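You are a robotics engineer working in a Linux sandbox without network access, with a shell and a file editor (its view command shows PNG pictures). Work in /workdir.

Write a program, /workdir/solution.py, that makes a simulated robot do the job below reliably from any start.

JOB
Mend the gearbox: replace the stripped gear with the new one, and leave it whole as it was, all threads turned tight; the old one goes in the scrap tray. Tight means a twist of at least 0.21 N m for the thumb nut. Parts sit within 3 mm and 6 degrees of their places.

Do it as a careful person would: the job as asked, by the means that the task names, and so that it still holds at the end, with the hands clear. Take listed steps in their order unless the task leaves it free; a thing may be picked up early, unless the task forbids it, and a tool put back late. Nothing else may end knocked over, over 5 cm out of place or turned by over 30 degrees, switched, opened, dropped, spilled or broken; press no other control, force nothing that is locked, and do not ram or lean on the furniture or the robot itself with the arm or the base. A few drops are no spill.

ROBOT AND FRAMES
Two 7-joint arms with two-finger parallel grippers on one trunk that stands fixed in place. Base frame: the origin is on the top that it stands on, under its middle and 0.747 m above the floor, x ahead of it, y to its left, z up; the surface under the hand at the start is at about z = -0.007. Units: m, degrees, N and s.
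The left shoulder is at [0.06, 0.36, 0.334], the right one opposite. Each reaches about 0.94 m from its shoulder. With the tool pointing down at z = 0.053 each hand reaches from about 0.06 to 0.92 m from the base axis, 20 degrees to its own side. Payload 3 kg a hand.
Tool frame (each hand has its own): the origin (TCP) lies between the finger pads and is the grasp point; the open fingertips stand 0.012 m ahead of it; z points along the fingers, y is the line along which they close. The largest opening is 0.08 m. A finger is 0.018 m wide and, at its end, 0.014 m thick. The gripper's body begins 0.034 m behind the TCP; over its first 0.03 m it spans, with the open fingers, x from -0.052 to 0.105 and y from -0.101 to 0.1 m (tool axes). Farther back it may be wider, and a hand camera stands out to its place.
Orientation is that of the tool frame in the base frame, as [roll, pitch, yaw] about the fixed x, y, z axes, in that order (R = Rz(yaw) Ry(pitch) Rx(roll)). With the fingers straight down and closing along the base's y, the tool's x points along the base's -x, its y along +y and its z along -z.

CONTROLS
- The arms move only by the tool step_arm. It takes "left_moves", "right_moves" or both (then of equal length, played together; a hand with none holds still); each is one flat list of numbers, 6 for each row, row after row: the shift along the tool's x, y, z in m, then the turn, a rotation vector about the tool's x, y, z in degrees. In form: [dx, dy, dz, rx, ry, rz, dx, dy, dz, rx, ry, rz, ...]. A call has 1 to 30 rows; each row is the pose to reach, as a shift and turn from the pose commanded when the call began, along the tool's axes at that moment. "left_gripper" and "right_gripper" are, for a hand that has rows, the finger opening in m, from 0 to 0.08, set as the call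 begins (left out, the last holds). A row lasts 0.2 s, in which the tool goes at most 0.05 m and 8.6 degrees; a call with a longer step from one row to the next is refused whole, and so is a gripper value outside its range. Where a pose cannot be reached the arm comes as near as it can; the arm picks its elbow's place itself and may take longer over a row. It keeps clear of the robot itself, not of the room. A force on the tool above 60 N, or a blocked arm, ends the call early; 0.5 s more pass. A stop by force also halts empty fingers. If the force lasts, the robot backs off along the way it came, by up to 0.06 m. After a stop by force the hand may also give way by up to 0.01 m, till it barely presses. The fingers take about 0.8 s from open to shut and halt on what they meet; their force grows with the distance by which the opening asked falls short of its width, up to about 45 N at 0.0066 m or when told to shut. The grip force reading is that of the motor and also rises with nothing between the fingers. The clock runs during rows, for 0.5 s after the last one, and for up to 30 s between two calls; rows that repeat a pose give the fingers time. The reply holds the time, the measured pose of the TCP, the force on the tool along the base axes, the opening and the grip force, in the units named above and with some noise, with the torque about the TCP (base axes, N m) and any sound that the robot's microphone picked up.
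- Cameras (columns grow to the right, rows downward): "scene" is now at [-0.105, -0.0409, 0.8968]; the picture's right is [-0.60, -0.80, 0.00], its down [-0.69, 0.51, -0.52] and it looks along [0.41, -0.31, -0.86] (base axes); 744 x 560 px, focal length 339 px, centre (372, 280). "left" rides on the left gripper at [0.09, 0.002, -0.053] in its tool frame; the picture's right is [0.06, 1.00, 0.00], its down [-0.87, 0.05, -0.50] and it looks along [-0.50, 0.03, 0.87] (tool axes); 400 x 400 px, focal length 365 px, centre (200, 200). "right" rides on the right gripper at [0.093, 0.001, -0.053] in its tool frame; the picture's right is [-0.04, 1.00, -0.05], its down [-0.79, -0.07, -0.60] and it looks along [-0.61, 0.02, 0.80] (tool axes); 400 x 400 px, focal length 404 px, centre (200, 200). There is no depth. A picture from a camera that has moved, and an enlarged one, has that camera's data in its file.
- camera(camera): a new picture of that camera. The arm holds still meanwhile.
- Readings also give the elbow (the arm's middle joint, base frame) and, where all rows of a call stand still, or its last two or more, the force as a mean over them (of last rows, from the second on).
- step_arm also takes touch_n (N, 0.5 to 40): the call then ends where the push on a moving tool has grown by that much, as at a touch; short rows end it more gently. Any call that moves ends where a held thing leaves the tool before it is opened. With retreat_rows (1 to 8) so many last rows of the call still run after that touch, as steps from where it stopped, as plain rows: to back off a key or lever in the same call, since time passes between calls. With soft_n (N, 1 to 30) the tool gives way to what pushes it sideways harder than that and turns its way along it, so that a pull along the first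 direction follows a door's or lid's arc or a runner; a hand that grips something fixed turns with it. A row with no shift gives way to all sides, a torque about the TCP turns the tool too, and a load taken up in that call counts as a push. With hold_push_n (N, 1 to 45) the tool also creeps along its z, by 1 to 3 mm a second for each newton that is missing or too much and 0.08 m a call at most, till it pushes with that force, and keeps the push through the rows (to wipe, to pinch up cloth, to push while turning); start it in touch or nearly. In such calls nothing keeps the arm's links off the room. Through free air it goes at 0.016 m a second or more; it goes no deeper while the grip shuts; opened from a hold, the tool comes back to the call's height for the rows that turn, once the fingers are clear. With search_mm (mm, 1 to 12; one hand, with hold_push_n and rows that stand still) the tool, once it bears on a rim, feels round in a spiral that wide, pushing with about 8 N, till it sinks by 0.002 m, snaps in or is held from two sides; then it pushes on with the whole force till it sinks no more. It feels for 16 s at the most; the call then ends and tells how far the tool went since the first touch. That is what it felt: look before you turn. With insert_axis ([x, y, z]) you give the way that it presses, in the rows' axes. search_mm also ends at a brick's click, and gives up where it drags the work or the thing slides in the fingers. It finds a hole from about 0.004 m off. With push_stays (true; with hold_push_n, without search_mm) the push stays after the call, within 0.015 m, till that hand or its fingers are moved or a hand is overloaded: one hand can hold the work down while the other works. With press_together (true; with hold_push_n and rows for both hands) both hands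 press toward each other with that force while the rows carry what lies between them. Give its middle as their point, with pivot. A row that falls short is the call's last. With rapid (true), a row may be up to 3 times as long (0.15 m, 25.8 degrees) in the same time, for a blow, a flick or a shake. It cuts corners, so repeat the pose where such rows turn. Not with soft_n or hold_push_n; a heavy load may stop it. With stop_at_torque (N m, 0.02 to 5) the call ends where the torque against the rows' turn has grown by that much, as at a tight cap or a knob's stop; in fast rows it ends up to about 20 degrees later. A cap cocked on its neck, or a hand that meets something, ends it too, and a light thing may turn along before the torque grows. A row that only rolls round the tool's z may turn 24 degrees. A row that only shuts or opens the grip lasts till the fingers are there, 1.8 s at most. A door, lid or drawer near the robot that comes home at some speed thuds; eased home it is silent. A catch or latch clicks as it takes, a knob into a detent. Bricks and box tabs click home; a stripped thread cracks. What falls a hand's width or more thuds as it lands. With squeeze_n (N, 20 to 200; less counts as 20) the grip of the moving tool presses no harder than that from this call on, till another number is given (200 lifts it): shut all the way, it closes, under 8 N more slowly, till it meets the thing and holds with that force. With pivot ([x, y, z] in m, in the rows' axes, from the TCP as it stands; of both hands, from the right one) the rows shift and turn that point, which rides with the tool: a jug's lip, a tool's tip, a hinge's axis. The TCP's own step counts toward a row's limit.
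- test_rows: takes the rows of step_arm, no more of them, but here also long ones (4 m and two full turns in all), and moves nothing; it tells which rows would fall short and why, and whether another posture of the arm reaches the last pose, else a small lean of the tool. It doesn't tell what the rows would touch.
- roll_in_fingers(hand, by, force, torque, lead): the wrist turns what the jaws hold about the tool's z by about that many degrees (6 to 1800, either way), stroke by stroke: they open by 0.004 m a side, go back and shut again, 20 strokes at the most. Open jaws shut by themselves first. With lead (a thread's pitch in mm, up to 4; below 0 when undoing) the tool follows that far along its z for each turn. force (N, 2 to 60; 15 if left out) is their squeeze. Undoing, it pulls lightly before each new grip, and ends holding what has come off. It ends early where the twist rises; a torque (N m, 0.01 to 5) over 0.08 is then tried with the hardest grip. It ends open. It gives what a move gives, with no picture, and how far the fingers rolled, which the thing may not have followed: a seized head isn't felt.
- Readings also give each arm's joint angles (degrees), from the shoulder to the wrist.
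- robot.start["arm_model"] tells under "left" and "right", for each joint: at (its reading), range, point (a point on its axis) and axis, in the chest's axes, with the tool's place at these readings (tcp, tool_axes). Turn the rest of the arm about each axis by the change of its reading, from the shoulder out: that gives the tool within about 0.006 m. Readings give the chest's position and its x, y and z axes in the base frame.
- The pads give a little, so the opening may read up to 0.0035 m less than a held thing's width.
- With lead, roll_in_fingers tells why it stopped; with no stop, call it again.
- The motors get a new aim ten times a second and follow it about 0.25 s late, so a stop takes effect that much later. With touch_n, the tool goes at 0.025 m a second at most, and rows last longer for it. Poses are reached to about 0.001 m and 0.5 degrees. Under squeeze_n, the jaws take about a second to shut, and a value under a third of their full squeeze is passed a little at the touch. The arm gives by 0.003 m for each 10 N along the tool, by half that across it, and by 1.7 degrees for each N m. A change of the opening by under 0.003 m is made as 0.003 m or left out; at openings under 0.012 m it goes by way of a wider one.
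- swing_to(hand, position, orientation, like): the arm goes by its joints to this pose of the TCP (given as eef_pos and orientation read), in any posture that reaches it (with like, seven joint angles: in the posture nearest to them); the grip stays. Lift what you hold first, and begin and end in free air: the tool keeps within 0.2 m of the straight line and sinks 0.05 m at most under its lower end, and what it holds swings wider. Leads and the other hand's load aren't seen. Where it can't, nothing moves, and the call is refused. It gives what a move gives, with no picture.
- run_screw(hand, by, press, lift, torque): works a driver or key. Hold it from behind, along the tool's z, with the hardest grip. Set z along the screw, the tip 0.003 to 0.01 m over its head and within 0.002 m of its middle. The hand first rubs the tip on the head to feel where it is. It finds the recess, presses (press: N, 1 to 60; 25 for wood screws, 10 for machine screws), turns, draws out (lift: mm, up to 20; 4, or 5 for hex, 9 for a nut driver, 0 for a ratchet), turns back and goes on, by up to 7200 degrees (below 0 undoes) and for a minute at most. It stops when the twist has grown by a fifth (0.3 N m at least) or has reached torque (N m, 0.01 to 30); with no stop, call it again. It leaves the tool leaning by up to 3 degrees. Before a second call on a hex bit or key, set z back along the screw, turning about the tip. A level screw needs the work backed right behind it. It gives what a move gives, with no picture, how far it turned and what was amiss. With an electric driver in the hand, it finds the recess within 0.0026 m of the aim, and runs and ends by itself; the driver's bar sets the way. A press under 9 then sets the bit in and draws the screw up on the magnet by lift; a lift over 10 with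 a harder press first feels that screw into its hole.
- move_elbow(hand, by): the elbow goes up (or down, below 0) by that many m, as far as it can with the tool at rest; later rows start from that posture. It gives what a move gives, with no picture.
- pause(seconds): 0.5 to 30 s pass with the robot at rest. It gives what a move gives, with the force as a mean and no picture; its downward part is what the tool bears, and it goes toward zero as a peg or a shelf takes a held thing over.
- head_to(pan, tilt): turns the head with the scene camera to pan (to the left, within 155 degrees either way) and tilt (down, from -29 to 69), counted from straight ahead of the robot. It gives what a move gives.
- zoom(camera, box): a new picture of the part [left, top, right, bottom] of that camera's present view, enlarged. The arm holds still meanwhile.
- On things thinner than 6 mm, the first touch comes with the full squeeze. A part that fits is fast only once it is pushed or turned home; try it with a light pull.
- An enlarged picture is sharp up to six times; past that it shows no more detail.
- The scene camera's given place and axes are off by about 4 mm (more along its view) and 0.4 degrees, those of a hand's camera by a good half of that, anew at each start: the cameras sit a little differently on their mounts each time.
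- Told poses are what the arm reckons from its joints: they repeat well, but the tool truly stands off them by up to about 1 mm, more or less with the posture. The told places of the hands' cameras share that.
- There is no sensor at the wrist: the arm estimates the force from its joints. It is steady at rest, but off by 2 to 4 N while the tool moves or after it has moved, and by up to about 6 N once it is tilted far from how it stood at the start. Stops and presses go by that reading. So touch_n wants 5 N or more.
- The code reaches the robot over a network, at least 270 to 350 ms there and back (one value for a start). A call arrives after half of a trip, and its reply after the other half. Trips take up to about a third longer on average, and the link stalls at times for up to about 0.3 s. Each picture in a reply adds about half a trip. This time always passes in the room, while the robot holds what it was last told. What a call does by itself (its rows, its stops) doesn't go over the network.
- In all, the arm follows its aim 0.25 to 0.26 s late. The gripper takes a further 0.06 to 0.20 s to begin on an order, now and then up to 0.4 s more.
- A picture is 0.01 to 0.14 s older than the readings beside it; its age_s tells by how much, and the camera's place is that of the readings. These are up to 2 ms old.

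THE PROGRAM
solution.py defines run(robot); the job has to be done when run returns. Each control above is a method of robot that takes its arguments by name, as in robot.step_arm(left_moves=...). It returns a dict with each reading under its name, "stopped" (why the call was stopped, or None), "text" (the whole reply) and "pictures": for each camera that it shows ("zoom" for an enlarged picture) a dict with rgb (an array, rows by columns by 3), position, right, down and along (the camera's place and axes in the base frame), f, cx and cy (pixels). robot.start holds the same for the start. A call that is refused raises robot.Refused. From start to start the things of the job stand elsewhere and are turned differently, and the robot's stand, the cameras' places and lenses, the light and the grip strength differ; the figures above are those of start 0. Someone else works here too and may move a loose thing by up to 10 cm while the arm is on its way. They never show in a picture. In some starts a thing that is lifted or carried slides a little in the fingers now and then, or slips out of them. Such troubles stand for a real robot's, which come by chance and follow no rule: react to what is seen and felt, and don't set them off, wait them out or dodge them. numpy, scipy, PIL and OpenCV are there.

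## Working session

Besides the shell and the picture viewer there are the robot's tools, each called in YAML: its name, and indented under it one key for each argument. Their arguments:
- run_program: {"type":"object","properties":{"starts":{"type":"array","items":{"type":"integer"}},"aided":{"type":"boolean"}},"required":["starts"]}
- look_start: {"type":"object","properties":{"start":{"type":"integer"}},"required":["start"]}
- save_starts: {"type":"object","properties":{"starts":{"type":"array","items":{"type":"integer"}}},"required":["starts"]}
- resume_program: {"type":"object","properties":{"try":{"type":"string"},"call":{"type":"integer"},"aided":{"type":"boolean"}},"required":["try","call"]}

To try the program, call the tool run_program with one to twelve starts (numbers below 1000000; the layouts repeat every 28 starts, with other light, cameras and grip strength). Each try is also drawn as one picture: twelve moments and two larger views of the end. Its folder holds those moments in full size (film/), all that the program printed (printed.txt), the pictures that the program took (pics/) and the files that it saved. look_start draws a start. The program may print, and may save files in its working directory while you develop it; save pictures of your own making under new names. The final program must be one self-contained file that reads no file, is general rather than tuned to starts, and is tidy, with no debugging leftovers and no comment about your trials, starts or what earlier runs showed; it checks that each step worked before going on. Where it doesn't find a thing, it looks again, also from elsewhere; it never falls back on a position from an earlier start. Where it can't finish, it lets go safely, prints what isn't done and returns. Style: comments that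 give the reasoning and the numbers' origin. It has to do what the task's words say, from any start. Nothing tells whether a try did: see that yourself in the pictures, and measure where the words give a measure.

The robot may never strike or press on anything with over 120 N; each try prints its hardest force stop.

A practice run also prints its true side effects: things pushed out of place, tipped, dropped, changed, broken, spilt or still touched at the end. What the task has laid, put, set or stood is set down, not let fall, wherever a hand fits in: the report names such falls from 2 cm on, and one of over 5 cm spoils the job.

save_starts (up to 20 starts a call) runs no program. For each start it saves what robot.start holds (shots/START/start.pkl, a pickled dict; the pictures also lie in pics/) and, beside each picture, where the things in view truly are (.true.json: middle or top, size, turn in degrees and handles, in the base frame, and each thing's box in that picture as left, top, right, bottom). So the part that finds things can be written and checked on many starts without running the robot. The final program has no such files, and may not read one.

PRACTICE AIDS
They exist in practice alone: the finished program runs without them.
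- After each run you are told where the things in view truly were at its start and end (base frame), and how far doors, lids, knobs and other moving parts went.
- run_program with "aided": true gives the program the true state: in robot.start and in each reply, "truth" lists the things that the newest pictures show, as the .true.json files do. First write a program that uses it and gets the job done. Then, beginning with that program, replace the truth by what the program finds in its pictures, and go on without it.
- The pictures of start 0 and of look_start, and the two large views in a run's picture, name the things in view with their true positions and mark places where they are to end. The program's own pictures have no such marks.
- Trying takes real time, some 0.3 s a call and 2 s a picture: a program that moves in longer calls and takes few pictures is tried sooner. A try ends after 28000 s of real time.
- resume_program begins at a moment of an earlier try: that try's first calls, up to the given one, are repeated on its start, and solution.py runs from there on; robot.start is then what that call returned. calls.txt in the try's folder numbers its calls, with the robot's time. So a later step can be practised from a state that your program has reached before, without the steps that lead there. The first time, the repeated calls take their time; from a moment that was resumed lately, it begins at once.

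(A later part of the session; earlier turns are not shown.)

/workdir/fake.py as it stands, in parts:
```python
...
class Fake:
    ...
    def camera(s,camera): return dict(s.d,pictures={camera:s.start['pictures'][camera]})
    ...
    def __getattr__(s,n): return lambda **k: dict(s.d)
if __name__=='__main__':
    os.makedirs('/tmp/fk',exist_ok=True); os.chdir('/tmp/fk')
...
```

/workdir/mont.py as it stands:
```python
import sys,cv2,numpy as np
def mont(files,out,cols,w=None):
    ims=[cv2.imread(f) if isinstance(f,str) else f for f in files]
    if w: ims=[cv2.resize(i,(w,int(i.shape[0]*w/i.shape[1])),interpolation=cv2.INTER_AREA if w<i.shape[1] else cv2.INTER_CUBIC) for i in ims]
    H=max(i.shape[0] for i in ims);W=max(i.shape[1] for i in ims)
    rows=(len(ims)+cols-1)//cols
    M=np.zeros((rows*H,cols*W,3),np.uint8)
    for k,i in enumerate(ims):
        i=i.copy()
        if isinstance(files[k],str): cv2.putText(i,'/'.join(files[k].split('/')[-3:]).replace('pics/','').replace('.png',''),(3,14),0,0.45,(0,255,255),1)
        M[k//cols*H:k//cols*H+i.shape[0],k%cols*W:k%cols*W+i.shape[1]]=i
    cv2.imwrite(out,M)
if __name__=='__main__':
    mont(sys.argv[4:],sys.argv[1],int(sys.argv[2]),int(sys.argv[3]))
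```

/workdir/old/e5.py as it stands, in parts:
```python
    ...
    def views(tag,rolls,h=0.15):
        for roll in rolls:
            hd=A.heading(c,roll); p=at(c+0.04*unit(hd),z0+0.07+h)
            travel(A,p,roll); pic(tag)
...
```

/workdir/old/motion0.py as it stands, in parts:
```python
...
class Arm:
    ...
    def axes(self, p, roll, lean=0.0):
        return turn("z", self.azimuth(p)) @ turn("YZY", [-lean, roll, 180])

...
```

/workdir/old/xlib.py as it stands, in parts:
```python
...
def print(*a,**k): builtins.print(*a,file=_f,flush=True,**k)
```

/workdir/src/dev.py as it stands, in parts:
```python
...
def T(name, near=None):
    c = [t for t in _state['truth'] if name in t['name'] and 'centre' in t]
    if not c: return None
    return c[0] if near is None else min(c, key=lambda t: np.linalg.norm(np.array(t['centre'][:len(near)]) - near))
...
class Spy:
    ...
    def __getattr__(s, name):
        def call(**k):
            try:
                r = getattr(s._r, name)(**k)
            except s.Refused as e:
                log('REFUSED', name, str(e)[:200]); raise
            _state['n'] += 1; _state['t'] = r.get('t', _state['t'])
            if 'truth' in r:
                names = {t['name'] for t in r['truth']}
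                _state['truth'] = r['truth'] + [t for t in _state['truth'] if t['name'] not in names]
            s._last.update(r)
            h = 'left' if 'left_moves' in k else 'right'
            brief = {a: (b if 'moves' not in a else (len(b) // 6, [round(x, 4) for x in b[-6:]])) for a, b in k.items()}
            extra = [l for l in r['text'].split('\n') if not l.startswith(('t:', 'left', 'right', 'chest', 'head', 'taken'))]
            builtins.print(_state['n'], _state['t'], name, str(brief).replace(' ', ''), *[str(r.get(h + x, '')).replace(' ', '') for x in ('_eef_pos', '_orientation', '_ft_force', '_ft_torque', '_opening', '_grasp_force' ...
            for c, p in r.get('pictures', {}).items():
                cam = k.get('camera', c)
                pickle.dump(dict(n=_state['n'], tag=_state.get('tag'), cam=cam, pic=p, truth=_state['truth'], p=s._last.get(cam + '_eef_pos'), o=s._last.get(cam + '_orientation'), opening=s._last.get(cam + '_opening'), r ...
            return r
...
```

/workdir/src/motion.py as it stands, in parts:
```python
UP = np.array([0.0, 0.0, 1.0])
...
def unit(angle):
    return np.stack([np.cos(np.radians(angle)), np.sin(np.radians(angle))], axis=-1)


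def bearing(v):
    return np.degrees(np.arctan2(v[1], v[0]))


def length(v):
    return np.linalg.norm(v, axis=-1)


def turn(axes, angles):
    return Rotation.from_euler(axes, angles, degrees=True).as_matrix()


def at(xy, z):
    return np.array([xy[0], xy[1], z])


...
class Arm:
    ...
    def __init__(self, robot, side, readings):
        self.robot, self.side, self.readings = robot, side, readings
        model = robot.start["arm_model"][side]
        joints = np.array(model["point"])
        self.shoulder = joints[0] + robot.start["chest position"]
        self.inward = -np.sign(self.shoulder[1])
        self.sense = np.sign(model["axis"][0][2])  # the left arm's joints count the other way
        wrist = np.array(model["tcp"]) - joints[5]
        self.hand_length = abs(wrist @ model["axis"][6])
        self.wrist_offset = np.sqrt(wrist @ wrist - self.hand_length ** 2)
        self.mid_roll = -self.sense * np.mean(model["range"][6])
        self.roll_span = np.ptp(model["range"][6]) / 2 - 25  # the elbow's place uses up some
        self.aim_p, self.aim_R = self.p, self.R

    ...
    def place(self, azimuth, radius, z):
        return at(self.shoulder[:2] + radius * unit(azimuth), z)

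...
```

View /workdir/v/a.png

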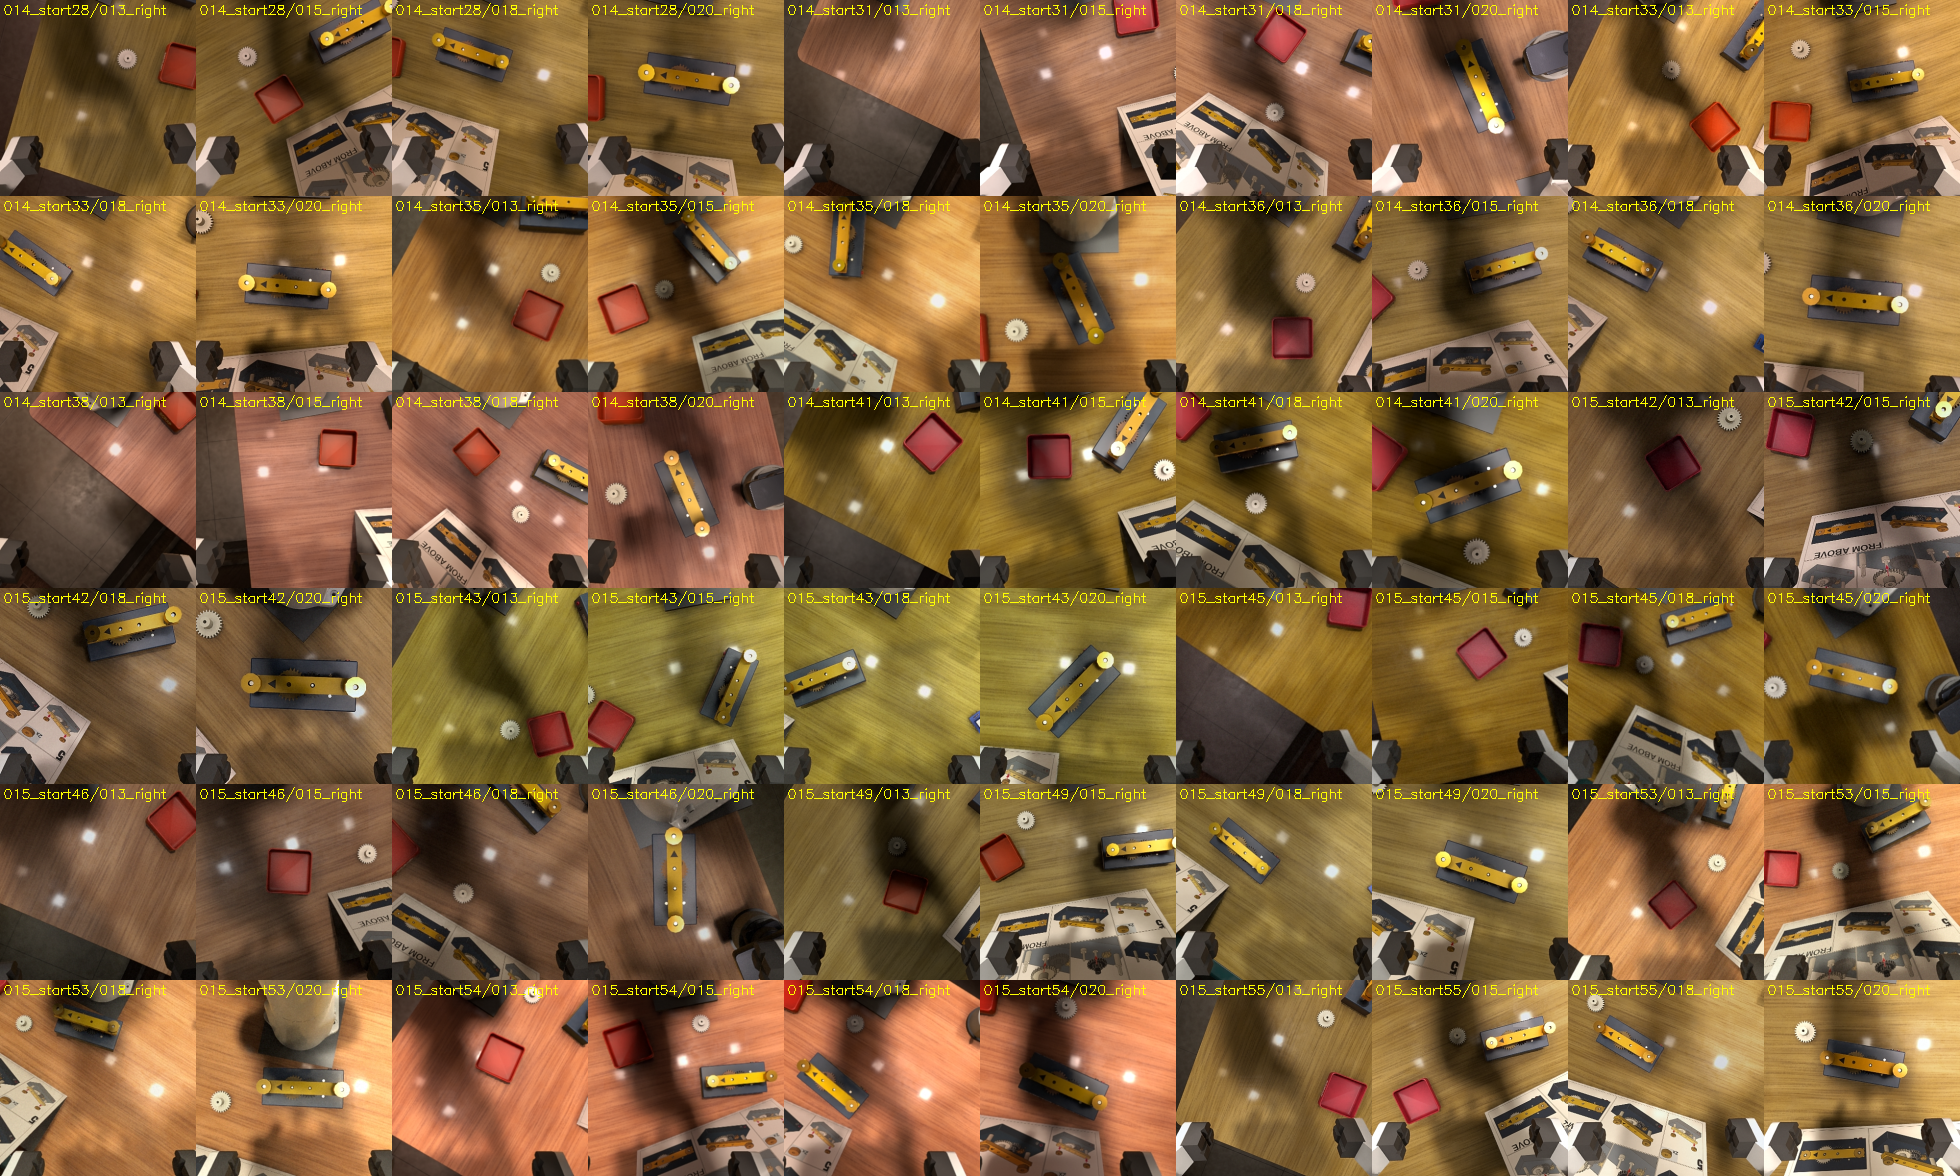

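```bash
cd /workdir && for r in 014_start32 014_start34 015_start52; do tail -1 runs/$r/trace.txt | tail -c 190; done
cat > src/sight.py <<'E'


# ---------------------------------------------------------------- pictures and shapes

def circle(radius, x=0.0, corners=24, phase=0.0):
    return radius * unit(phase + np.arange(corners) * 360 / corners) + [x, 0]


def oblong(half_x, half_y):
    return np.array([[1, -1], [1, 1], [-1, 1], [-1, -1]]) * [half_x, half_y]


def level(xy, z):
    return np.c_[xy, np.broadcast_to(z, len(xy))]


def grid(centre, reach, step):
    line = np.arange(-round(reach / step), round(reach / step) + 1) * step
    points = np.stack(np.meshgrid(line, line), axis=-1).reshape(-1, 2)
    return points[length(points) <= reach + step / 2] + centre[:2]


class Pose(namedtuple("Pose", "x y z yaw size pitch roll", defaults=(0.0, 0.0))):
    """Where the middle of a thing's underside is; size scales its drawing."""

    @property
    def p(self):
        return np.array(self[:3])

    @property
    def xy(self):
        return np.array(self[:2])

    @property
    def R(self):
        return turn("xyz", [self.roll, self.pitch, self.yaw])

    def to_base(self, points):
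        return self.size * np.asarray(points) @ self.R.T + self.p

    def moved(self, p, **others):
        return self._replace(**dict(zip("xyz", p)), **others)

    def on(self, x, z):
        """The pose of a part that sits at this place of the drawing."""
        return self.moved(self.to_base([x, 0, z]))


class Shape:
    """A thing's drawing: points along its edges, and the convex solids that can hide them."""

    def __init__(self, spacing=0.002):
        self.spacing, self.solids = spacing, []
        self.edges = np.zeros((0, 4, 3))  # point, direction, normals of the faces that meet there
        self.crease = np.zeros(0, bool)  # an edge that is no crease shows only in outline

    def edge(self, a, b, face, other_face, crease=True):
        n = max(1, round(length(b - a) / self.spacing))
        rows = [[a + (b - a) * (i + 0.5) / n, (b - a) / length(b - a), face, other_face] for i in range(n)]
        self.edges = np.concatenate([self.edges, rows])
        self.crease = np.r_[self.crease, [crease] * n]

    def mark(self, outline, z, face=UP):
        corners = level(outline, z)
        for a, b in zip(corners, np.roll(corners, -1, axis=0)):
            self.edge(a, b, face, face)
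        return self

    def prism(self, outline, low, high, drawn=True):
        ends = np.roll(outline, -1, axis=0)
        sides = np.cross(level(ends - outline, 0), UP)
        sides /= length(sides)[:, None]
        self.solids.append((np.r_[sides, [UP, -UP]], np.r_[np.sum(sides[:, :2] * outline, axis=1), high, -low]))
        for i in range(len(outline) if drawn else 0):
            self.edge(at(outline[i], high), at(ends[i], high), sides[i], UP)
            self.edge(at(outline[i], low), at(ends[i], low), sides[i], -UP)
            self.edge(at(outline[i], low), at(outline[i], high), sides[i], sides[i - 1], len(outline) == 4)
        return self

    def add(self, part, x=0.0, z=0.0):
        shift = np.array([x, 0, z])
        self.edges = np.concatenate([self.edges, part.edges + np.outer([1, 0, 0, 0], shift)])
        self.crease = np.r_[self.crease, part.crease]
        self.solids += [(normals, offsets + normals @ shift) for normals, offsets in part.solids]
        return self

    def hides(self, pose, points, eye):
        points, eye = [(q - pose.p) @ pose.R / pose.size for q in (points, eye)]
        hidden = np.zeros(len(points), bool)
        for normals, offsets in self.solids:
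            outside = points @ normals.T - offsets + 0.0002  # shrunk, so as not to hide its own edges
            slope = (eye - points) @ normals.T + 1e-12
            enters = np.where(slope < 0, -outside / slope, 0).max(axis=1)
            leaves = np.where(slope > 0, -outside / slope, 1).min(axis=1)
            hidden |= enters < leaves
        return hidden

    def in_sight(self, pose, eye):
        """Points and directions, in the drawing, of the edges that show from there."""
        ray = (eye - pose.p) @ pose.R / pose.size - self.edges[:, 0]
        facing = (np.einsum("nfk,nk->nf", self.edges[:, 2:], ray) > 0).sum(axis=1)
        edges = self.edges[np.where(self.crease, facing > 0, facing == 1)]
        edges = edges[~self.hides(pose, pose.to_base(edges[:, 0]), eye)]
        return edges[:, 0], edges[:, 1]


class View:
    """A picture and its camera. `mount` corrects the told place and axes of a hand
    camera, in the axes `tool` of its hand."""

    def __init__(self, picture, tool=np.eye(3), mount=np.zeros(6)):
        self.told_eye = np.array(picture["position"])
        self.told_axes = np.array([picture[name] for name in ("right", "down", "along")])
        self.f, self.middle = picture["f"], np.array([picture["cx"], picture["cy"]]) - 0.5
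        self.tool = tool
        self.remount(mount)
        self.rgb = cv2.GaussianBlur(np.float32(picture["rgb"]), (0, 0), 0.8)
        self.open = np.zeros(self.rgb.shape[:2], np.float32)
        self.open[3:-3, 3:-3] = 1
        # Slopes count against the brightness around them, so that shade doesn't matter;
        # the 25 grey levels keep the grain down in the dark.
        around = cv2.GaussianBlur(self.rgb, (0, 0), 4) + 25
        self.slopes = [cv2.Sobel(self.rgb, -1, *way) / 8 / around for way in ((1, 0), (0, 1))]

    def remount(self, mount):
        self.eye = self.told_eye + self.tool @ mount[:3]
        self.axes = self.told_axes @ Rotation.from_rotvec(self.tool @ mount[3:], degrees=True).as_matrix().T

    def pixels(self, points):
        local = (points - self.eye) @ self.axes.T
        return self.middle + self.f * local[..., :2] / np.maximum(local[..., 2:], 0.01)

    def zoom(self, point):
        """Pixels to the metre at this point."""
        return self.f / max((point - self.eye) @ self.axes[2], 0.02)

    def cover(self, corners):
        """Strikes out the part of the picture behind these points' hull."""
        cv2.fillConvexPoly(self.open, cv2.convexHull(np.int32(self.pixels(corners))), 0)

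    def shows(self, points):
        return sample(self.open, self.pixels(points)) > 0.5

    def grain(self, blur):
        """Cosine and sine of twice the edges' direction, fading where there is no edge."""
        gx, gy = self.slopes
        xx, yy, xy = [cv2.GaussianBlur((a * b).sum(axis=2), (0, 0), blur) for a, b in ((gx, gx), (gy, gy), (gx, gy))]
        return np.dstack([xx - yy, 2 * xy]) * (self.open / (xx + yy + FAINT ** 2 / max(blur, 1)))[..., None]


FAINT = 0.05  # a slope per pixel between that of wood grain and that of a real edge


def sample(image, pixels):
    flat = np.float32(pixels).reshape(-1, 2)
    block = np.resize(flat, (len(flat) // 1024 + 1, 1024, 2))  # remap takes no long rows
    values = cv2.remap(image, block, None, cv2.INTER_LINEAR)
    return values.reshape(-1, *image.shape[2:])[:len(flat)].reshape(pixels.shape[:-1] + image.shape[2:])


def outline(shape, pose, view):
    """The edges that face a view: their points in the drawing, pixels and normals there."""
    points, ways = shape.in_sight(pose, view.eye)
    pixels = view.pixels(pose.to_base(points))
    along = view.pixels(pose.to_base(points + 1e-4 * ways)) - pixels
    return points, pixels, along[:, ::-1] * [1, -1] / (length(along)[:, None] + 1e-12)


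def nearest_edges(view, pixels, normals, reach):
    """How far along each normal the likeliest edge lies, and how clear it is (0 to 1)."""
    steps = np.arange(-np.ceil(reach) - 1, np.ceil(reach) + 2)
    line = pixels[:, None] + steps[:, None] * normals[:, None]
    gx, gy = [sample(slope, line) for slope in view.slopes]
    nx, ny = normals.T[:, :, None, None]
    across, along = length(gx * nx + gy * ny), length(gx * ny - gy * nx)
    before, here, after = across[:, :-2], across[:, 1:-1], across[:, 2:]
    clear = here ** 2 / (here ** 2 + 3 * along[:, 1:-1] ** 2 + FAINT ** 2) * ((here >= before) & (here > after))
    best = np.arange(len(pixels)), np.argmax(clear * np.exp(-(steps[1:-1] / reach) ** 2), axis=1)
    bend = np.minimum(before[best] - 2 * here[best] + after[best], -1e-9)
    return steps[1:-1][best[1]] + np.clip((before[best] - after[best]) / bend / 2, -0.5, 0.5), clear[best]


def match(shape, pose, view, reach):
    points, pixels, normals = outline(shape, pose, view)
    shown = sample(view.open, pixels) > 0.5
    reach = np.clip(reach * view.zoom(pose.p), 1.5, 25)
    offsets, clear = nearest_edges(view, pixels[shown], normals[shown], reach)
    return points[shown], pixels[shown], normals[shown], offsets, clear, reach


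def likeness(shape, pose, views):
    """The share of a drawing's edges that the pictures show where the pose puts them."""
    found, wanted = 0.0, 1e-9
    for view in views:
        *_, offsets, clear, reach = match(shape, pose, view, 0.001)
        found += np.sum(clear * np.exp(-(offsets / reach / 0.7) ** 2))
        wanted += len(clear)
    return found / max(wanted, 0.4 * len(shape.in_sight(pose, views[-1].eye)[0]))


def fit(shape, pose, views, doubt, reach=0.004, mount=None):
    """Moves a drawing onto the edges in the pictures. `doubt` names the pose's free
    numbers and how far off each may be. A camera's `mount` is fitted along, in place."""
    spread = np.r_[list(doubt.values()), [] if mount is None else [0.0025] * 3 + [0.25] * 3]
    prior = np.r_[[getattr(pose, name) for name in doubt], np.zeros(len(spread) - len(doubt))]
    x = np.r_[np.zeros(len(doubt)), [] if mount is None else mount] / spread

    def adopt(x):
        values = prior + x * spread
        if mount is not None:
            mount[:] = values[len(doubt):]
            for view in views:
                view.remount(mount)
        return pose._replace(**dict(zip(doubt, values)))

    def shifts(x, matches):
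        now = adopt(x)
        return np.concatenate([np.sum((view.pixels(now.to_base(points)) - pixels) * normals, axis=1)
                               for view, (points, pixels, normals, *_) in zip(views, matches)])

    for reach in np.r_[np.geomspace(reach, 0.001, 6), 0.001]:
        matches = [match(shape, adopt(x), view, reach) for view in views]
        offsets, clear = [np.concatenate([m[i] for m in matches]) for i in (3, 4)]
        scatter = np.concatenate([np.full(len(m[0]), m[5] / 2.5) for m in matches])
        J = np.transpose([shifts(x + 0.01 * e, matches) / 0.01 for e in np.eye(len(x))])
        step = np.zeros(len(x))
        for _ in range(4):
            # Points along one edge err together, so ten of them count as one.
            weights = 0.1 * clear / (1 + ((offsets - J @ step) / scatter) ** 2) ** 1.5
            step = np.linalg.solve(J.T * weights @ J + np.eye(len(x)), J.T @ (weights * offsets) - x)
        x += step
    return adopt(x)


def search(shape, poses, spots, step, view, count=3):
    """Tries a drawing in each of the poses on each of the spots, which lie `step` apart;
    gives the best few that are not on one another, each with its score."""
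    spots = spots[view.shows(level(spots, poses[0].z))]
    if not len(spots):
        return []
    grain = view.grain(max(0.8, 0.5 * step * view.zoom(at(spots.mean(axis=0), poses[0].z))))
    scores = np.zeros((len(poses), len(spots)))
    # Over a patch a third of the camera's height wide, the same edges face the camera.
    patches = np.unique(np.round(spots / (view.eye[2] - poses[0].z) * 3), axis=0, return_inverse=True)[1].ravel()
    for patch in range(patches.max() + 1):
        here = spots[patches == patch]
        for i, pose in enumerate(poses):
            pose = pose.moved(here.mean(axis=0))
            points, _, normals = outline(shape, pose, view)
            some = np.linspace(0, len(points) - 1, min(len(points), 90)).astype(int)
            pixels = view.pixels(pose.to_base(points[some]) + level(here - pose.xy, 0)[:, None])
            wanted = unit(2 * bearing(normals[some].T))
            scores[i, patches == patch] = np.einsum("snk,nk->s", sample(grain, pixels), wanted) / len(some)
    found = []
    while len(found) < count and scores.max() > 0:
        i, j = np.unravel_index(scores.argmax(), scores.shape)
        found.append((scores[i, j], poses[i].moved(spots[j])))
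        scores[:, length(spots - spots[j]) < 4 * step] = 0
    return found
E
cat > hdr.py <<'E'
from collections import namedtuple

import cv2
import numpy as np
from scipy import ndimage
from scipy.spatial.transform import Rotation
E
cat > off.py <<'E'
# offline helpers
import pickle,glob,sys,time
for f in ['hdr.py','src/motion.py','src/sight.py','src/parts.py','src/table.py']:
    try: exec(compile(open('/workdir/'+f).read(),f,'exec'))
    except FileNotFoundError: pass
from mont import mont
np.set_printoptions(precision=4,suppress=True,linewidth=200)
def shots(run):
    out=[]
    with open(f'/workdir/runs/{run}/shots.pkl','rb') as f:
        try:
            while 1: out.append(pickle.load(f))
        except EOFError: return out
def tr(s,name,near=None):
    c=[t for t in s['truth'] if name in t['name'] and 'centre' in t and 'size' in t]
    if not c: return None
    return c[0] if near is None else min(c,key=lambda t:length(np.array(t['centre'][:2])-near[:2]))
def tpose(s,name,k=None,near=None):
    t=tr(s,name,near)
    return t and Pose(*t['centre'][:2],t['foot_top_z'][0],t['yaw'],k or tr(s,'housing')['size'][0]/0.19)
def mkview(s,mount=np.zeros(6)):
    if s['cam']=='scene': return View(s['pic'])
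    R=turn('xyz',s['o']); v=View(s['pic'],R,mount); w=s['opening']/2
    for g in(-1,1): v.cover(np.array([[x*a,g*(w+y),z] for x in(-1,1) for a,y,z in((0.011,-0.002,0.014),(0.011,0.017,0.014),(0.013,-0.002,-0.04),(0.013,0.034,-0.02),(0.013,0.034,-0.04))])@R.T+s['p'])
    return v
def draw(view,items,size=400,crop=None,gain=True):
    im=view.rgb; o=np.zeros(2); h=max(im.shape[:2])
    if crop is not None:
        px=outline(*items[0],view)[1]; px=px[sample(view.open,px)>.5] if (sample(view.open,px)>.5).any() else px; h=np.ptp(px,axis=0).max()*crop; o=(px.max(0)+px.min(0))/2-h/2
    z=size/h; im=cv2.warpAffine(im,np.array([[z,0,-o[0]*z],[0,z,-o[1]*z]]),(size,size if crop else int(im.shape[0]*z)),flags=cv2.INTER_CUBIC)
    im=np.uint8(np.clip(255*(np.clip(im,0,255)/np.percentile(im,99))**0.7 if gain else im,0,255))[...,::-1].copy()
    for sh,po in items:
        px=outline(sh,po,view)[1]
        for q in (px[sample(view.open,px)>.5]-o)*z: cv2.circle(im,tuple(int(v) for v in np.round(q)),1 if size>450 else 0,(255,255,0),-1)
    return im
E
cat > t.py <<'E'
from off import *
S=shots('011_start5'); print([(i,s['tag']) for i,s in enumerate(S)])
ims=[]
for i,b in((27,(120,110,280,270)),(23,(140,100,300,260)),(26,(60,80,400,260)),(19,(50,100,400,260)),(32,(160,0,400,270)),(5,(130,0,290,160))):
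    im=S[i]['pic']['rgb'][b[1]:b[3],b[0]:b[2],::-1]; ims.append(np.uint8(255*np.clip(im/np.percentile(im,99),0,1)**0.7))
mont(ims,'v/a.png',3,600)
E
python3 t.py
```

```text
_moves':(17,[-0.1565,0.3874,0.005,20.1975,-0.0272,-31.25])} [0.3789,0.0919,0.3995] [-179.8,-33.2,-125.6] [1.3,-0.9,-1.6] [0.22,0.1,0.12] 0.0799 0.0 [10.2,41.0,69.0,72.8,-26.1,121.1,22.0] []
_moves':(18,[-0.1049,0.4377,0.038,24.1103,-0.0325,-37.2728])} [0.3501,0.0784,0.3978] [-180.0,-33.0,-123.5] [1.9,-1.2,1.2] [0.14,0.14,-0.38] 0.08 0.1 [7.9,30.5,64.3,83.0,-18.1,115.3,17.2] []
es':(19,[-0.2008,0.4295,-0.0236,20.2773,0.0208,-31.4028])} [0.4094,0.1077,0.3997] [-179.8,-33.0,-127.1] [0.4,1.0,0.0] [-0.05,0.04,-0.02] 0.0799 0.2 [20.1,43.1,58.2,60.6,-26.0,124.3,18.1] []
[(0, 'survey'), (1, 'survey'), (2, 'cal'), (3, 'cal'), (4, 'cal'), (5, 'cal'), (6, 'nut'), (7, 'held nut'), (8, 'held nut'), (9, 'placed nut'), (10, 'nut'), (11, 'held nut'), (12, 'held nut'), (13, 'placed nut'), (14, 'nonuts'), (15, 'nonuts'), (16, 'held bridge'), (17, 'held bridge'), (18, 'placed bridge'), (19, 'open'), (20, 'open'), (21, 'open'), (22, 'old gear'), (23, 'held old'), (24, 'held old'), (25, 'placed stripped'), (26, 'nogear'), (27, 'nogear'), (28, 'nogear'), (29, 'new gear'), (30, 'held new'), (31, 'held new'), (32, 'newin'), (33, 'bridge'), (34, 'held bridge'), (35, 'loose nut'), (36, 'held nut'), (37, 'loose nut'), (38, 'held nut'), (39, 'end')]
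```

View /workdir/v/a.png

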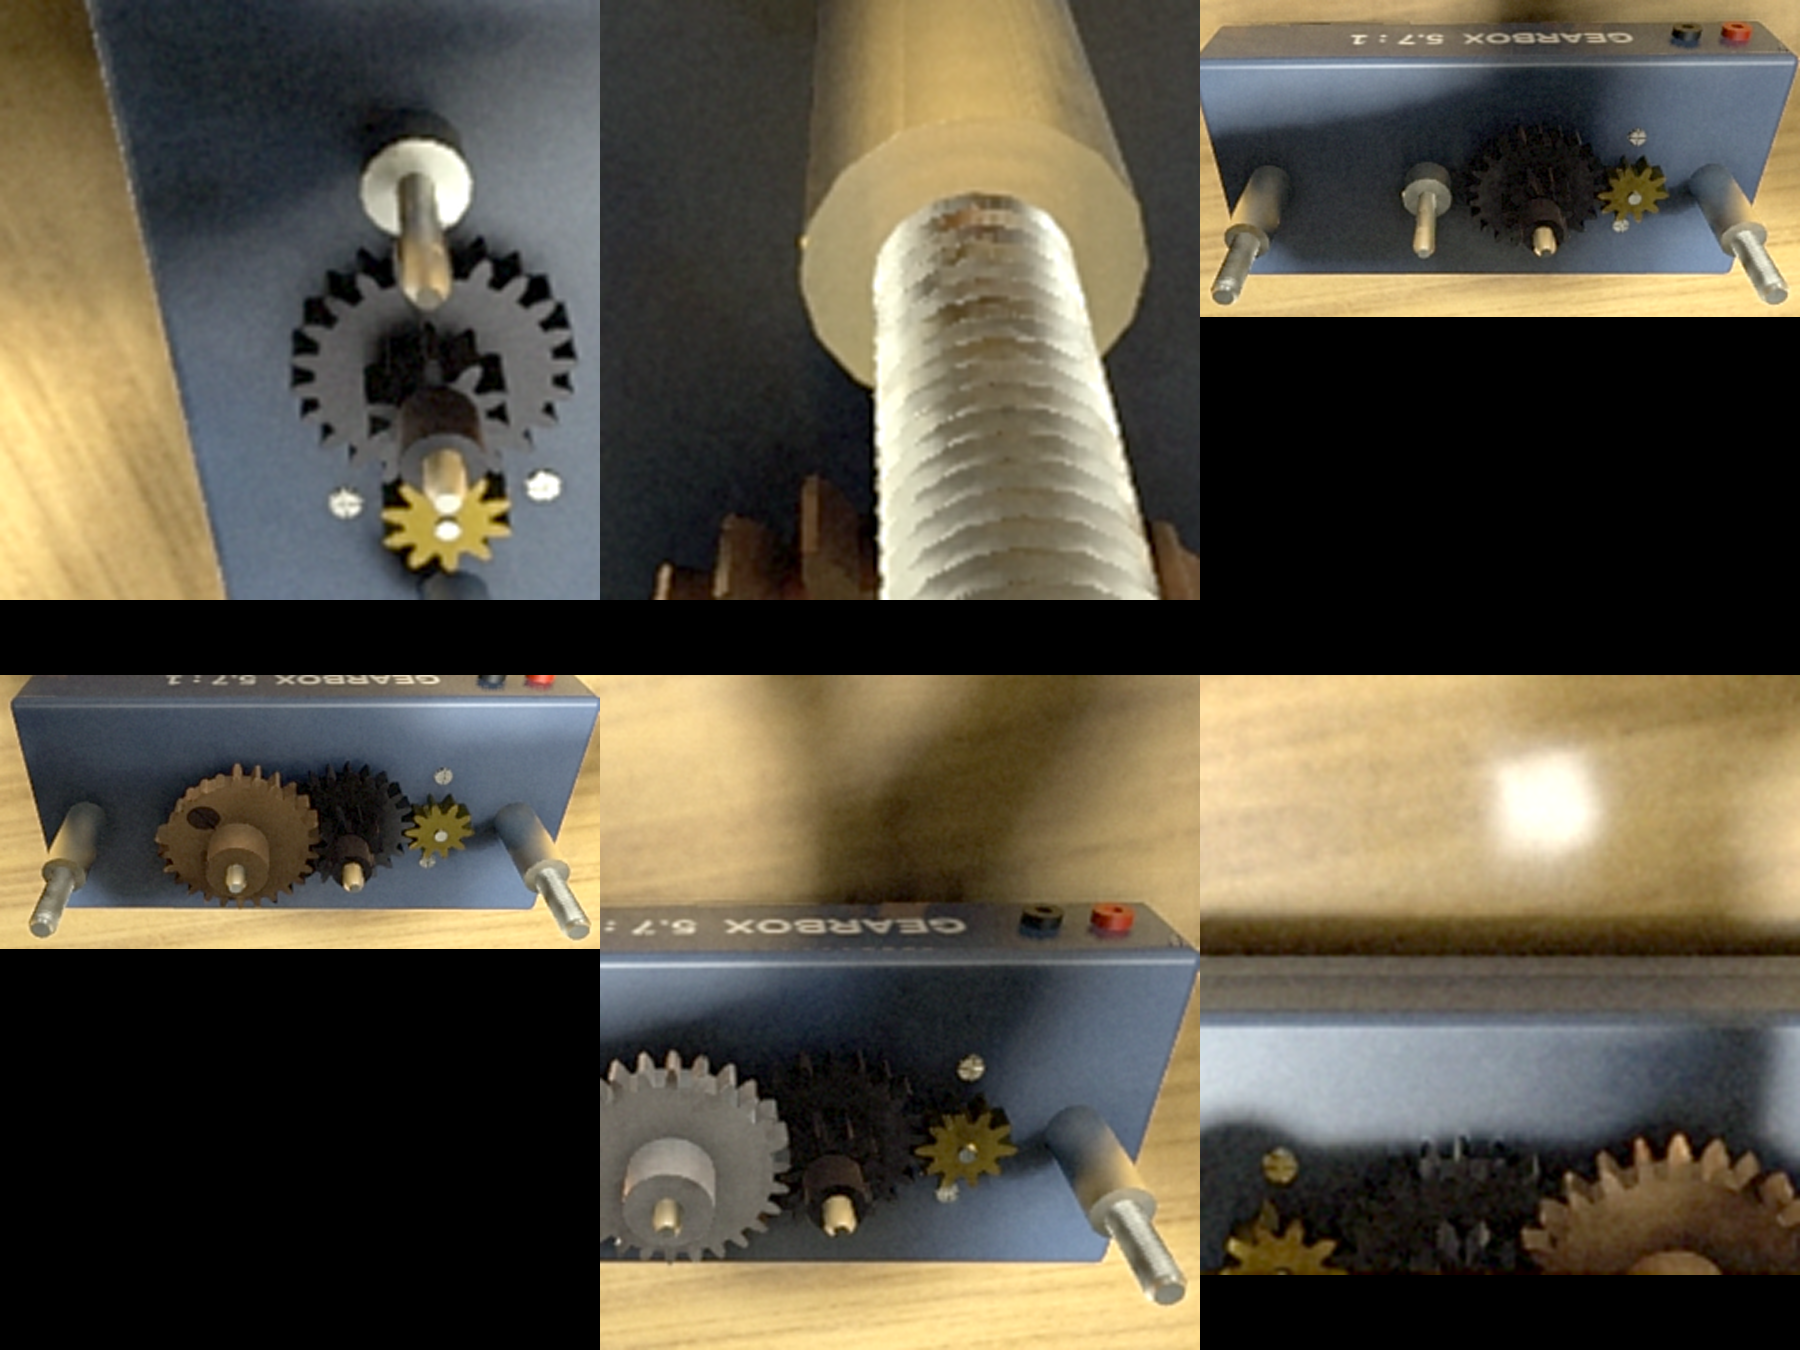

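```bash
cd /workdir && for r in 014_start32 014_start34 015_start52; do grep -h -E "REFUSED|Trouble:|Error" runs/$r/log.txt | cut -c1-230; done
cat > dims.py <<'E'
from off import *
D=dict(hx=95,hy=45,hz=34,sx=76,pr=7,pz=68,sr=4,sz=94,gx=21.5,cr=6.5,cz=45.8,shr=2.6,shz=74,tx=-14.6,bx=90,by=13,bt=12,h1=4.7,h2=3.3,a0=40,a1=52,aw=6,nr=15,nh=16,nb=4.4,gt=27.5,gr=23.5,gw1=0.5,gw2=1.9,gh=9.5,hr=10,hh=21,gb=3.2,trx=55,trz=27)
def shapes(D):
    d={k:v/1000 for k,v in D.items()}; g=type('G',(),d)
    H=Shape(0.004).prism(oblong(g.hx,g.hy),0,g.hz); H.spacing=0.003
    for s in(-1,1): H.prism(circle(g.pr,s*g.sx,16),g.hz,g.pz).prism(circle(g.sr,s*g.sx,12),g.pz,g.sz)
    H.prism(circle(g.cr,g.gx,16),g.hz,g.cz).prism(circle(g.shr,g.gx,10),g.cz,g.shz).prism(circle(g.shr,g.tx,10),0.066,g.shz)
    H.prism(circle(0.0235,g.tx,10),0.036,0.045,False).prism(circle(0.011,g.tx,8),0.036,0.056,False).prism(circle(0.006,g.tx,8),0.036,0.066,False).prism(circle(0.011,-0.048,8),0.036,0.045,False)
    B=Shape().prism(oblong(g.bx,g.by),0,g.bt)
    for x,r in((-g.sx,g.h1),(g.sx,g.h1),(g.gx,g.h2),(g.tx,g.h2)): B.mark(circle(r,x,14),g.bt)
    B.mark(np.array([[g.a0,-g.aw],[g.a1,0],[g.a0,g.aw]]),g.bt)
    N=Shape().prism(circle(g.nr,0,12),0,g.nh).mark(circle(g.nb,0,16),g.nh)
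    G=Shape().prism(circle(g.gr,0,28),0,g.gh,False).prism(circle(g.hr),g.gh,g.hh).mark(circle(g.gb,0,16),g.hh)
    for a in np.arange(28)*360/28:
        R=turn('z',a)
        for s in(-1,1): G.edge(R@[g.gr,s*g.gw2,g.gh],R@[g.gt,s*g.gw1,g.gh],UP,UP)
    HB=Shape().add(H).add(B,0,g.pz).prism(circle(g.gt,g.gx,12),g.cz,g.cz+g.gh,False)
    return dict(H=H,B=B,N=N,G=G,HB=HB,HG=Shape().add(H).add(G,g.gx,g.cz),HN=Shape().add(HB).add(N,g.sx,g.pz+g.bt).add(N,-g.sx,g.pz+g.bt))
if __name__=='__main__':
    S=shots('011_start5'); M=shapes(D); mount=np.zeros(6)
    V=[mkview(S[i]) for i in(26,27,28)]; p0=tpose(S[26],'housing')
    p=fit(M['H'],p0,V,dict(x=.003,y=.003,z=.0005,yaw=2,size=0.002),mount=mount); print(np.array(p0),np.array(p),mount,likeness(M['H'],p,V))
    ims=[draw(v,[(M['H'],p)],480,1.05) for v in V[:2]]
    for i,m,name in((14,'HB','housing'),(18,'B','bridge'),(29,'G','new gear'),(35,'N','nut'),(3,'HN','housing'),(22,'HG','housing')):
        v=mkview(S[i],mount); q0=tpose(S[i],name,near=np.array(S[i]['p'])); t=time.time(); q=fit(M[m],q0,[v],dict(x=.003,y=.003,yaw=10)); print(m,np.array(q)-q0,likeness(M[m],q,[v]),time.time()-t)
        ims.append(draw(v,[(M[m],q)],480,1.1))
    mont(ims,'v/a.png',4)
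E
python3 dims.py
```

```text
<run_path>.Trouble: the right arm did not get to its place (None)
<run_path>.Trouble: the right arm did not get to its place (None)
<run_path>.Trouble: the right arm did not get to its place (None)
[  0.377   -0.364   -0.007  -94.       1.0316   0.       0.    ] [  0.3772  -0.3633  -0.0071 -94.3415   1.0312   0.       0.    ] [ 0.0011  0.0002 -0.0022 -0.0434  0.0155 -0.0081] 0.4196205683403726
HB [ 0.0011  0.0006  0.     -0.3594  0.      0.      0.    ] 0.5588250688579166 0.02661728858947754
B [0.0005 0.0006 0.     0.0528 0.     0.     0.    ] 0.7410329542687742 0.007483482360839844
G [ 0.0006  0.0006  0.     -0.9982  0.      0.      0.    ] 0.4535273375585347 0.00705409049987793
N [-0.0007  0.0002  0.      0.6257  0.      0.      0.    ] 0.6334722124585137 0.005648612976074219
HN [ 0.0005  0.0005  0.     -0.5203  0.      0.      0.    ] 0.5234489120509173 0.03425288200378418
HG [ 0.0004  0.0007  0.     -0.3242  0.      0.      0.    ] 0.3985163595968466 0.022848844528198242
```

View /workdir/v/a.png

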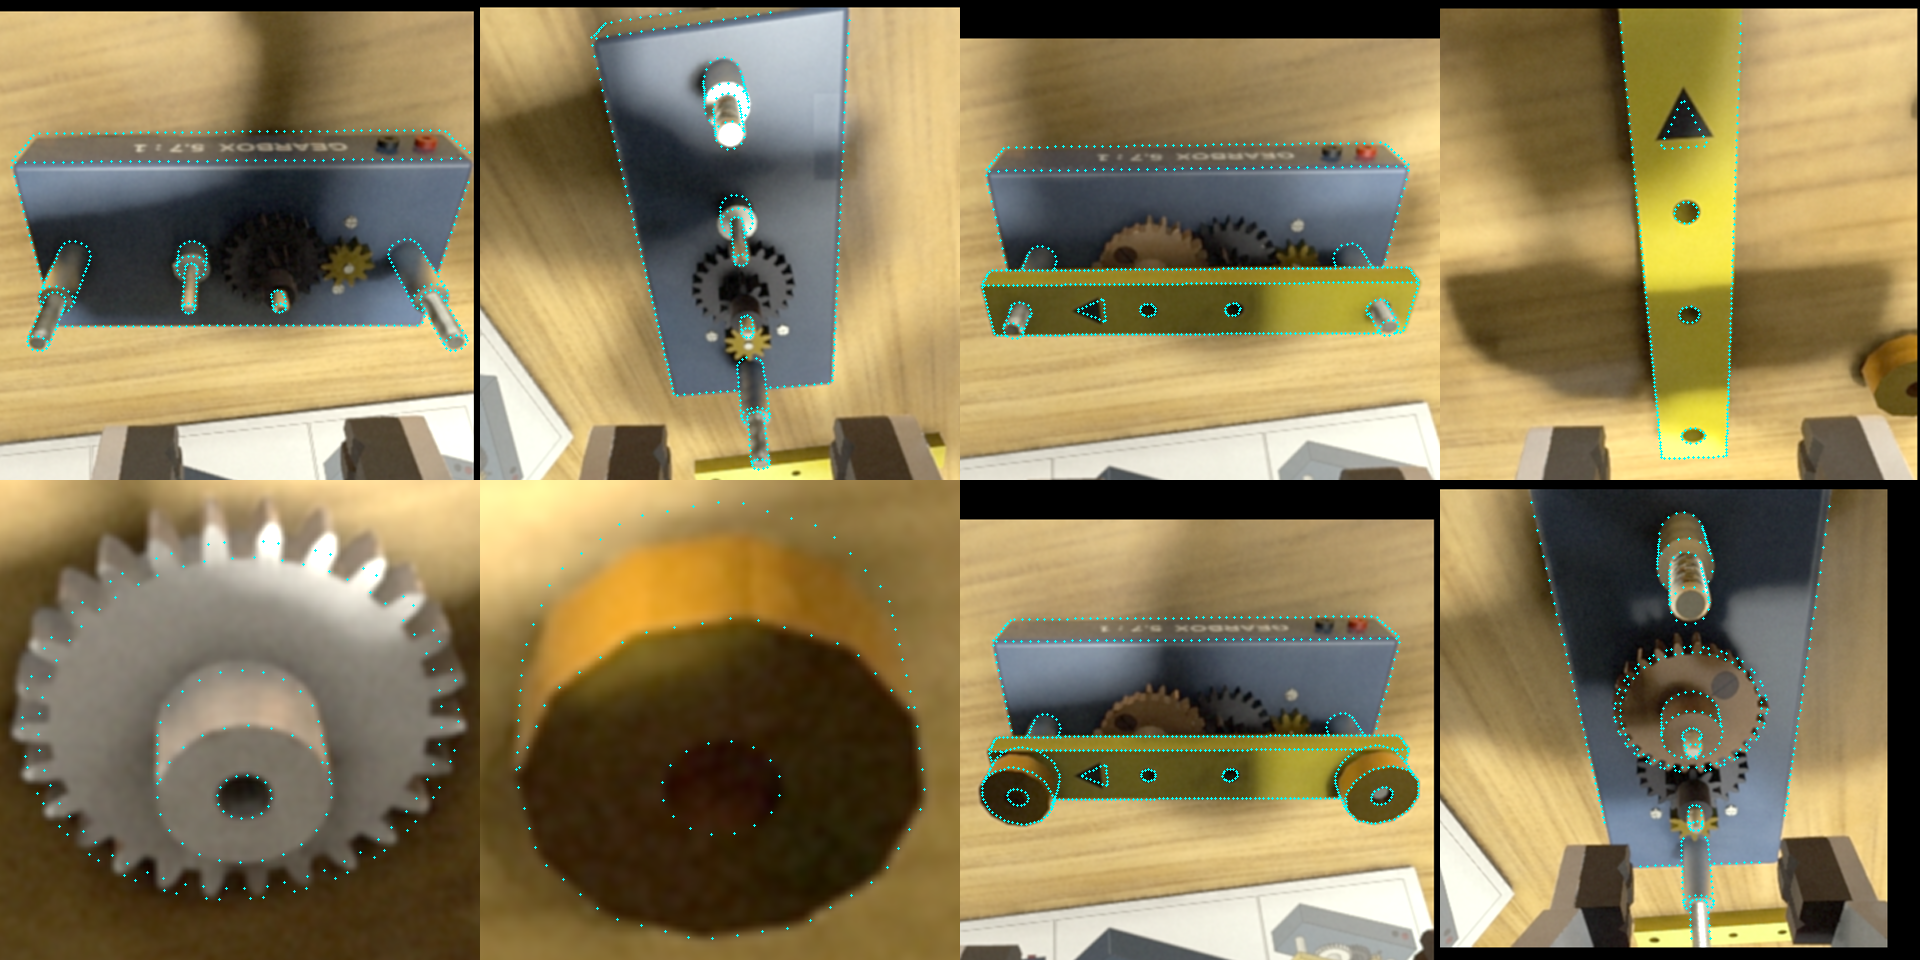

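```bash
cd /workdir && sed -i "s/('t:', 'left', 'right', 'chest', 'head', 'taken')/('t:', 'left_', 'right_', 'left joints', 'right joints', 'chest', 'head', 'taken')/" src/dev.py && sed -i "s/arange(28)\*360\/28/arange(26)*360\/26+D['gp']/; s/circle(g.gr,0,28)/circle(g.gr,0,26)/; s/circle(g.nr,0,12),0,g.nh/circle(g.nr,0,12),g.n0,g.nh/; s/trx=55,trz=27/gp=0,n0=4/; s/a0=40,a1=52,aw=6/a0=42,a1=54,aw=7/" dims.py && cat > t.py <<'E'
from dims import *
S=shots('011_start5'); mount=np.zeros(6)
groups=[('H','housing',(26,27,28)),('HG','housing',(19,20,21,22)),('HB','housing',(14,15)),('HN','housing',(2,3,4,5,6)),('B','bridge',(18,33)),('G','new gear',(29,)),('G','stripped',(25,)),('N','nut',(9,35)),('N','nut',(13,37)),('N','nut',(8,)),('N','nut',(12,)),('G','new gear',(30,)),('B','bridge',(17,)),('B','bridge',(34,))]
G=[[m,[mkview(S[i]) for i in I],tpose(S[I[0]],n,near=np.array(S[I[0]]['p']))] for m,n,I in groups]
def sc(M,ms):
    return sum(len(V)*likeness(M[m],p,V) for m,V,p in G if m in ms)
for it in range(4):
    M=shapes(D)
    G[0][2]=fit(M['H'],G[0][2],G[0][1],dict(x=.003,y=.003,yaw=2),mount=mount)
    for g in G[1:]:
        for v in g[1]: v.remount(mount)
        g[2]=max((fit(M[g[0]],g[2]._replace(yaw=g[2].yaw+a),g[1],dict(x=.003,y=.003,z=.0005,yaw=10),0.002) for a in((0,5,9) if g[0] in'GN' else(0,))),key=lambda p:likeness(M[g[0]],p,g[1]))
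    for k in D:
        ms=('N',) if k[0]=='n' else ('HG',) if k=='gp' else ('G','HG') if k in'gt gr gw1 gw2 gh hr hh gb'.split() else ('H','HG','HB','B')
        vals=D[k]+np.linspace(-1,1,7)*(1.2,0.6,0.45,0.3)[it]*(6 if k=='gp' else 1); s=np.array([sc(shapes({**D,k:v}),ms) for v in vals]); D[k]=round(float(vals[np.argmax(s)]),2)
    print(it,mount,[round(float(likeness(M[m],p,V)),2) for m,V,p in G])
print(D)
for (m,V,p),(_,n,I) in zip(G,groups): print(m,(np.array(p)-tpose(S[I[0]],n,near=np.array(S[I[0]]['p'])))[:4])
M=shapes(D); mont([draw(G[i][1][-1],[(M[G[i][0]],G[i][2])],460,1.1) for i in(1,5,6,7,9,11,12,13)],'v/a.png',4)
E
time python3 t.py
```

```text
0 [ 0.0012  0.0002 -0.0024 -0.0441  0.0119 -0.0081] [0.42, 0.38, 0.58, 0.57, 0.8, 0.65, 0.57, 0.7, 0.67, 0.77, 0.86, 0.41, 0.75, 0.8]
1 [ 0.0014  0.0002 -0.0022  0.0057 -0.0149 -0.005 ] [0.5, 0.46, 0.65, 0.57, 0.83, 0.78, 0.72, 0.73, 0.7, 0.93, 0.92, 0.49, 0.79, 0.81]
2 [ 0.0017  0.0001 -0.0024 -0.0535 -0.0057 -0.0034] [0.53, 0.51, 0.67, 0.59, 0.83, 0.83, 0.78, 0.73, 0.7, 0.94, 0.92, 0.53, 0.82, 0.83]
3 [ 0.002  -0.0001 -0.0025 -0.0845 -0.0226  0.0009] [0.56, 0.54, 0.69, 0.57, 0.84, 0.84, 0.77, 0.74, 0.7, 0.94, 0.92, 0.53, 0.83, 0.83]
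{'hx': 94.5, 'hy': 44.05, 'hz': 34.95, 'sx': 76.45, 'pr': 7.0, 'pz': 68.5, 'sr': 4.05, 'sz': 92.5, 'gx': 21.4, 'cr': 8.0, 'cz': 44.45, 'shr': 2.95, 'shz': 73.15, 'tx': -15.4, 'bx': 90.45, 'by': 13.1, 'bt': 11.9, 'h1': 4.7, 'h2': 3.65, 'a0': 41.8, 'a1': 54.1, 'aw': 7.2, 'nr': 15.0, 'nh': 16.0, 'nb': 4.3, 'gt': 27.35, 'gr': 23.65, 'gw1': 0.95, 'gw2': 1.7, 'gh': 9.15, 'hr': 10.0, 'hh': 22.4, 'gb': 3.2, 'gp': -7.2, 'n0': 4.8}
H [ 0.0002  0.0007  0.     -0.4054]
HG [ 0.0005  0.0009 -0.0001 -0.3472]
HB [ 0.0002  0.0005  0.0002 -0.3242]
HN [-0.0003  0.     -0.0003 -0.5028]
B [-0.0008  0.0005  0.0006 -0.008 ]
G [-0.0012  0.0006  0.     13.6399]
G [-0.0009 -0.0001 -0.     13.5098]
N [-0.0009  0.0001 -0.0003  0.6615]
N [-0.0005 -0.0002 -0.0001  0.6072]
N [ 0.0003 -0.0002 -0.0004  2.2081]
N [ 0.0002 -0.      0.0002 -0.1906]
G [-0.002   0.0005 -0.0002 13.5433]
B [-0.0002 -0.      0.0002 -0.373 ]
B [-0.0006 -0.0002  0.0001 -0.0889]
real	0m48.814s
user	0m48.787s
sys	0m0.127s
```

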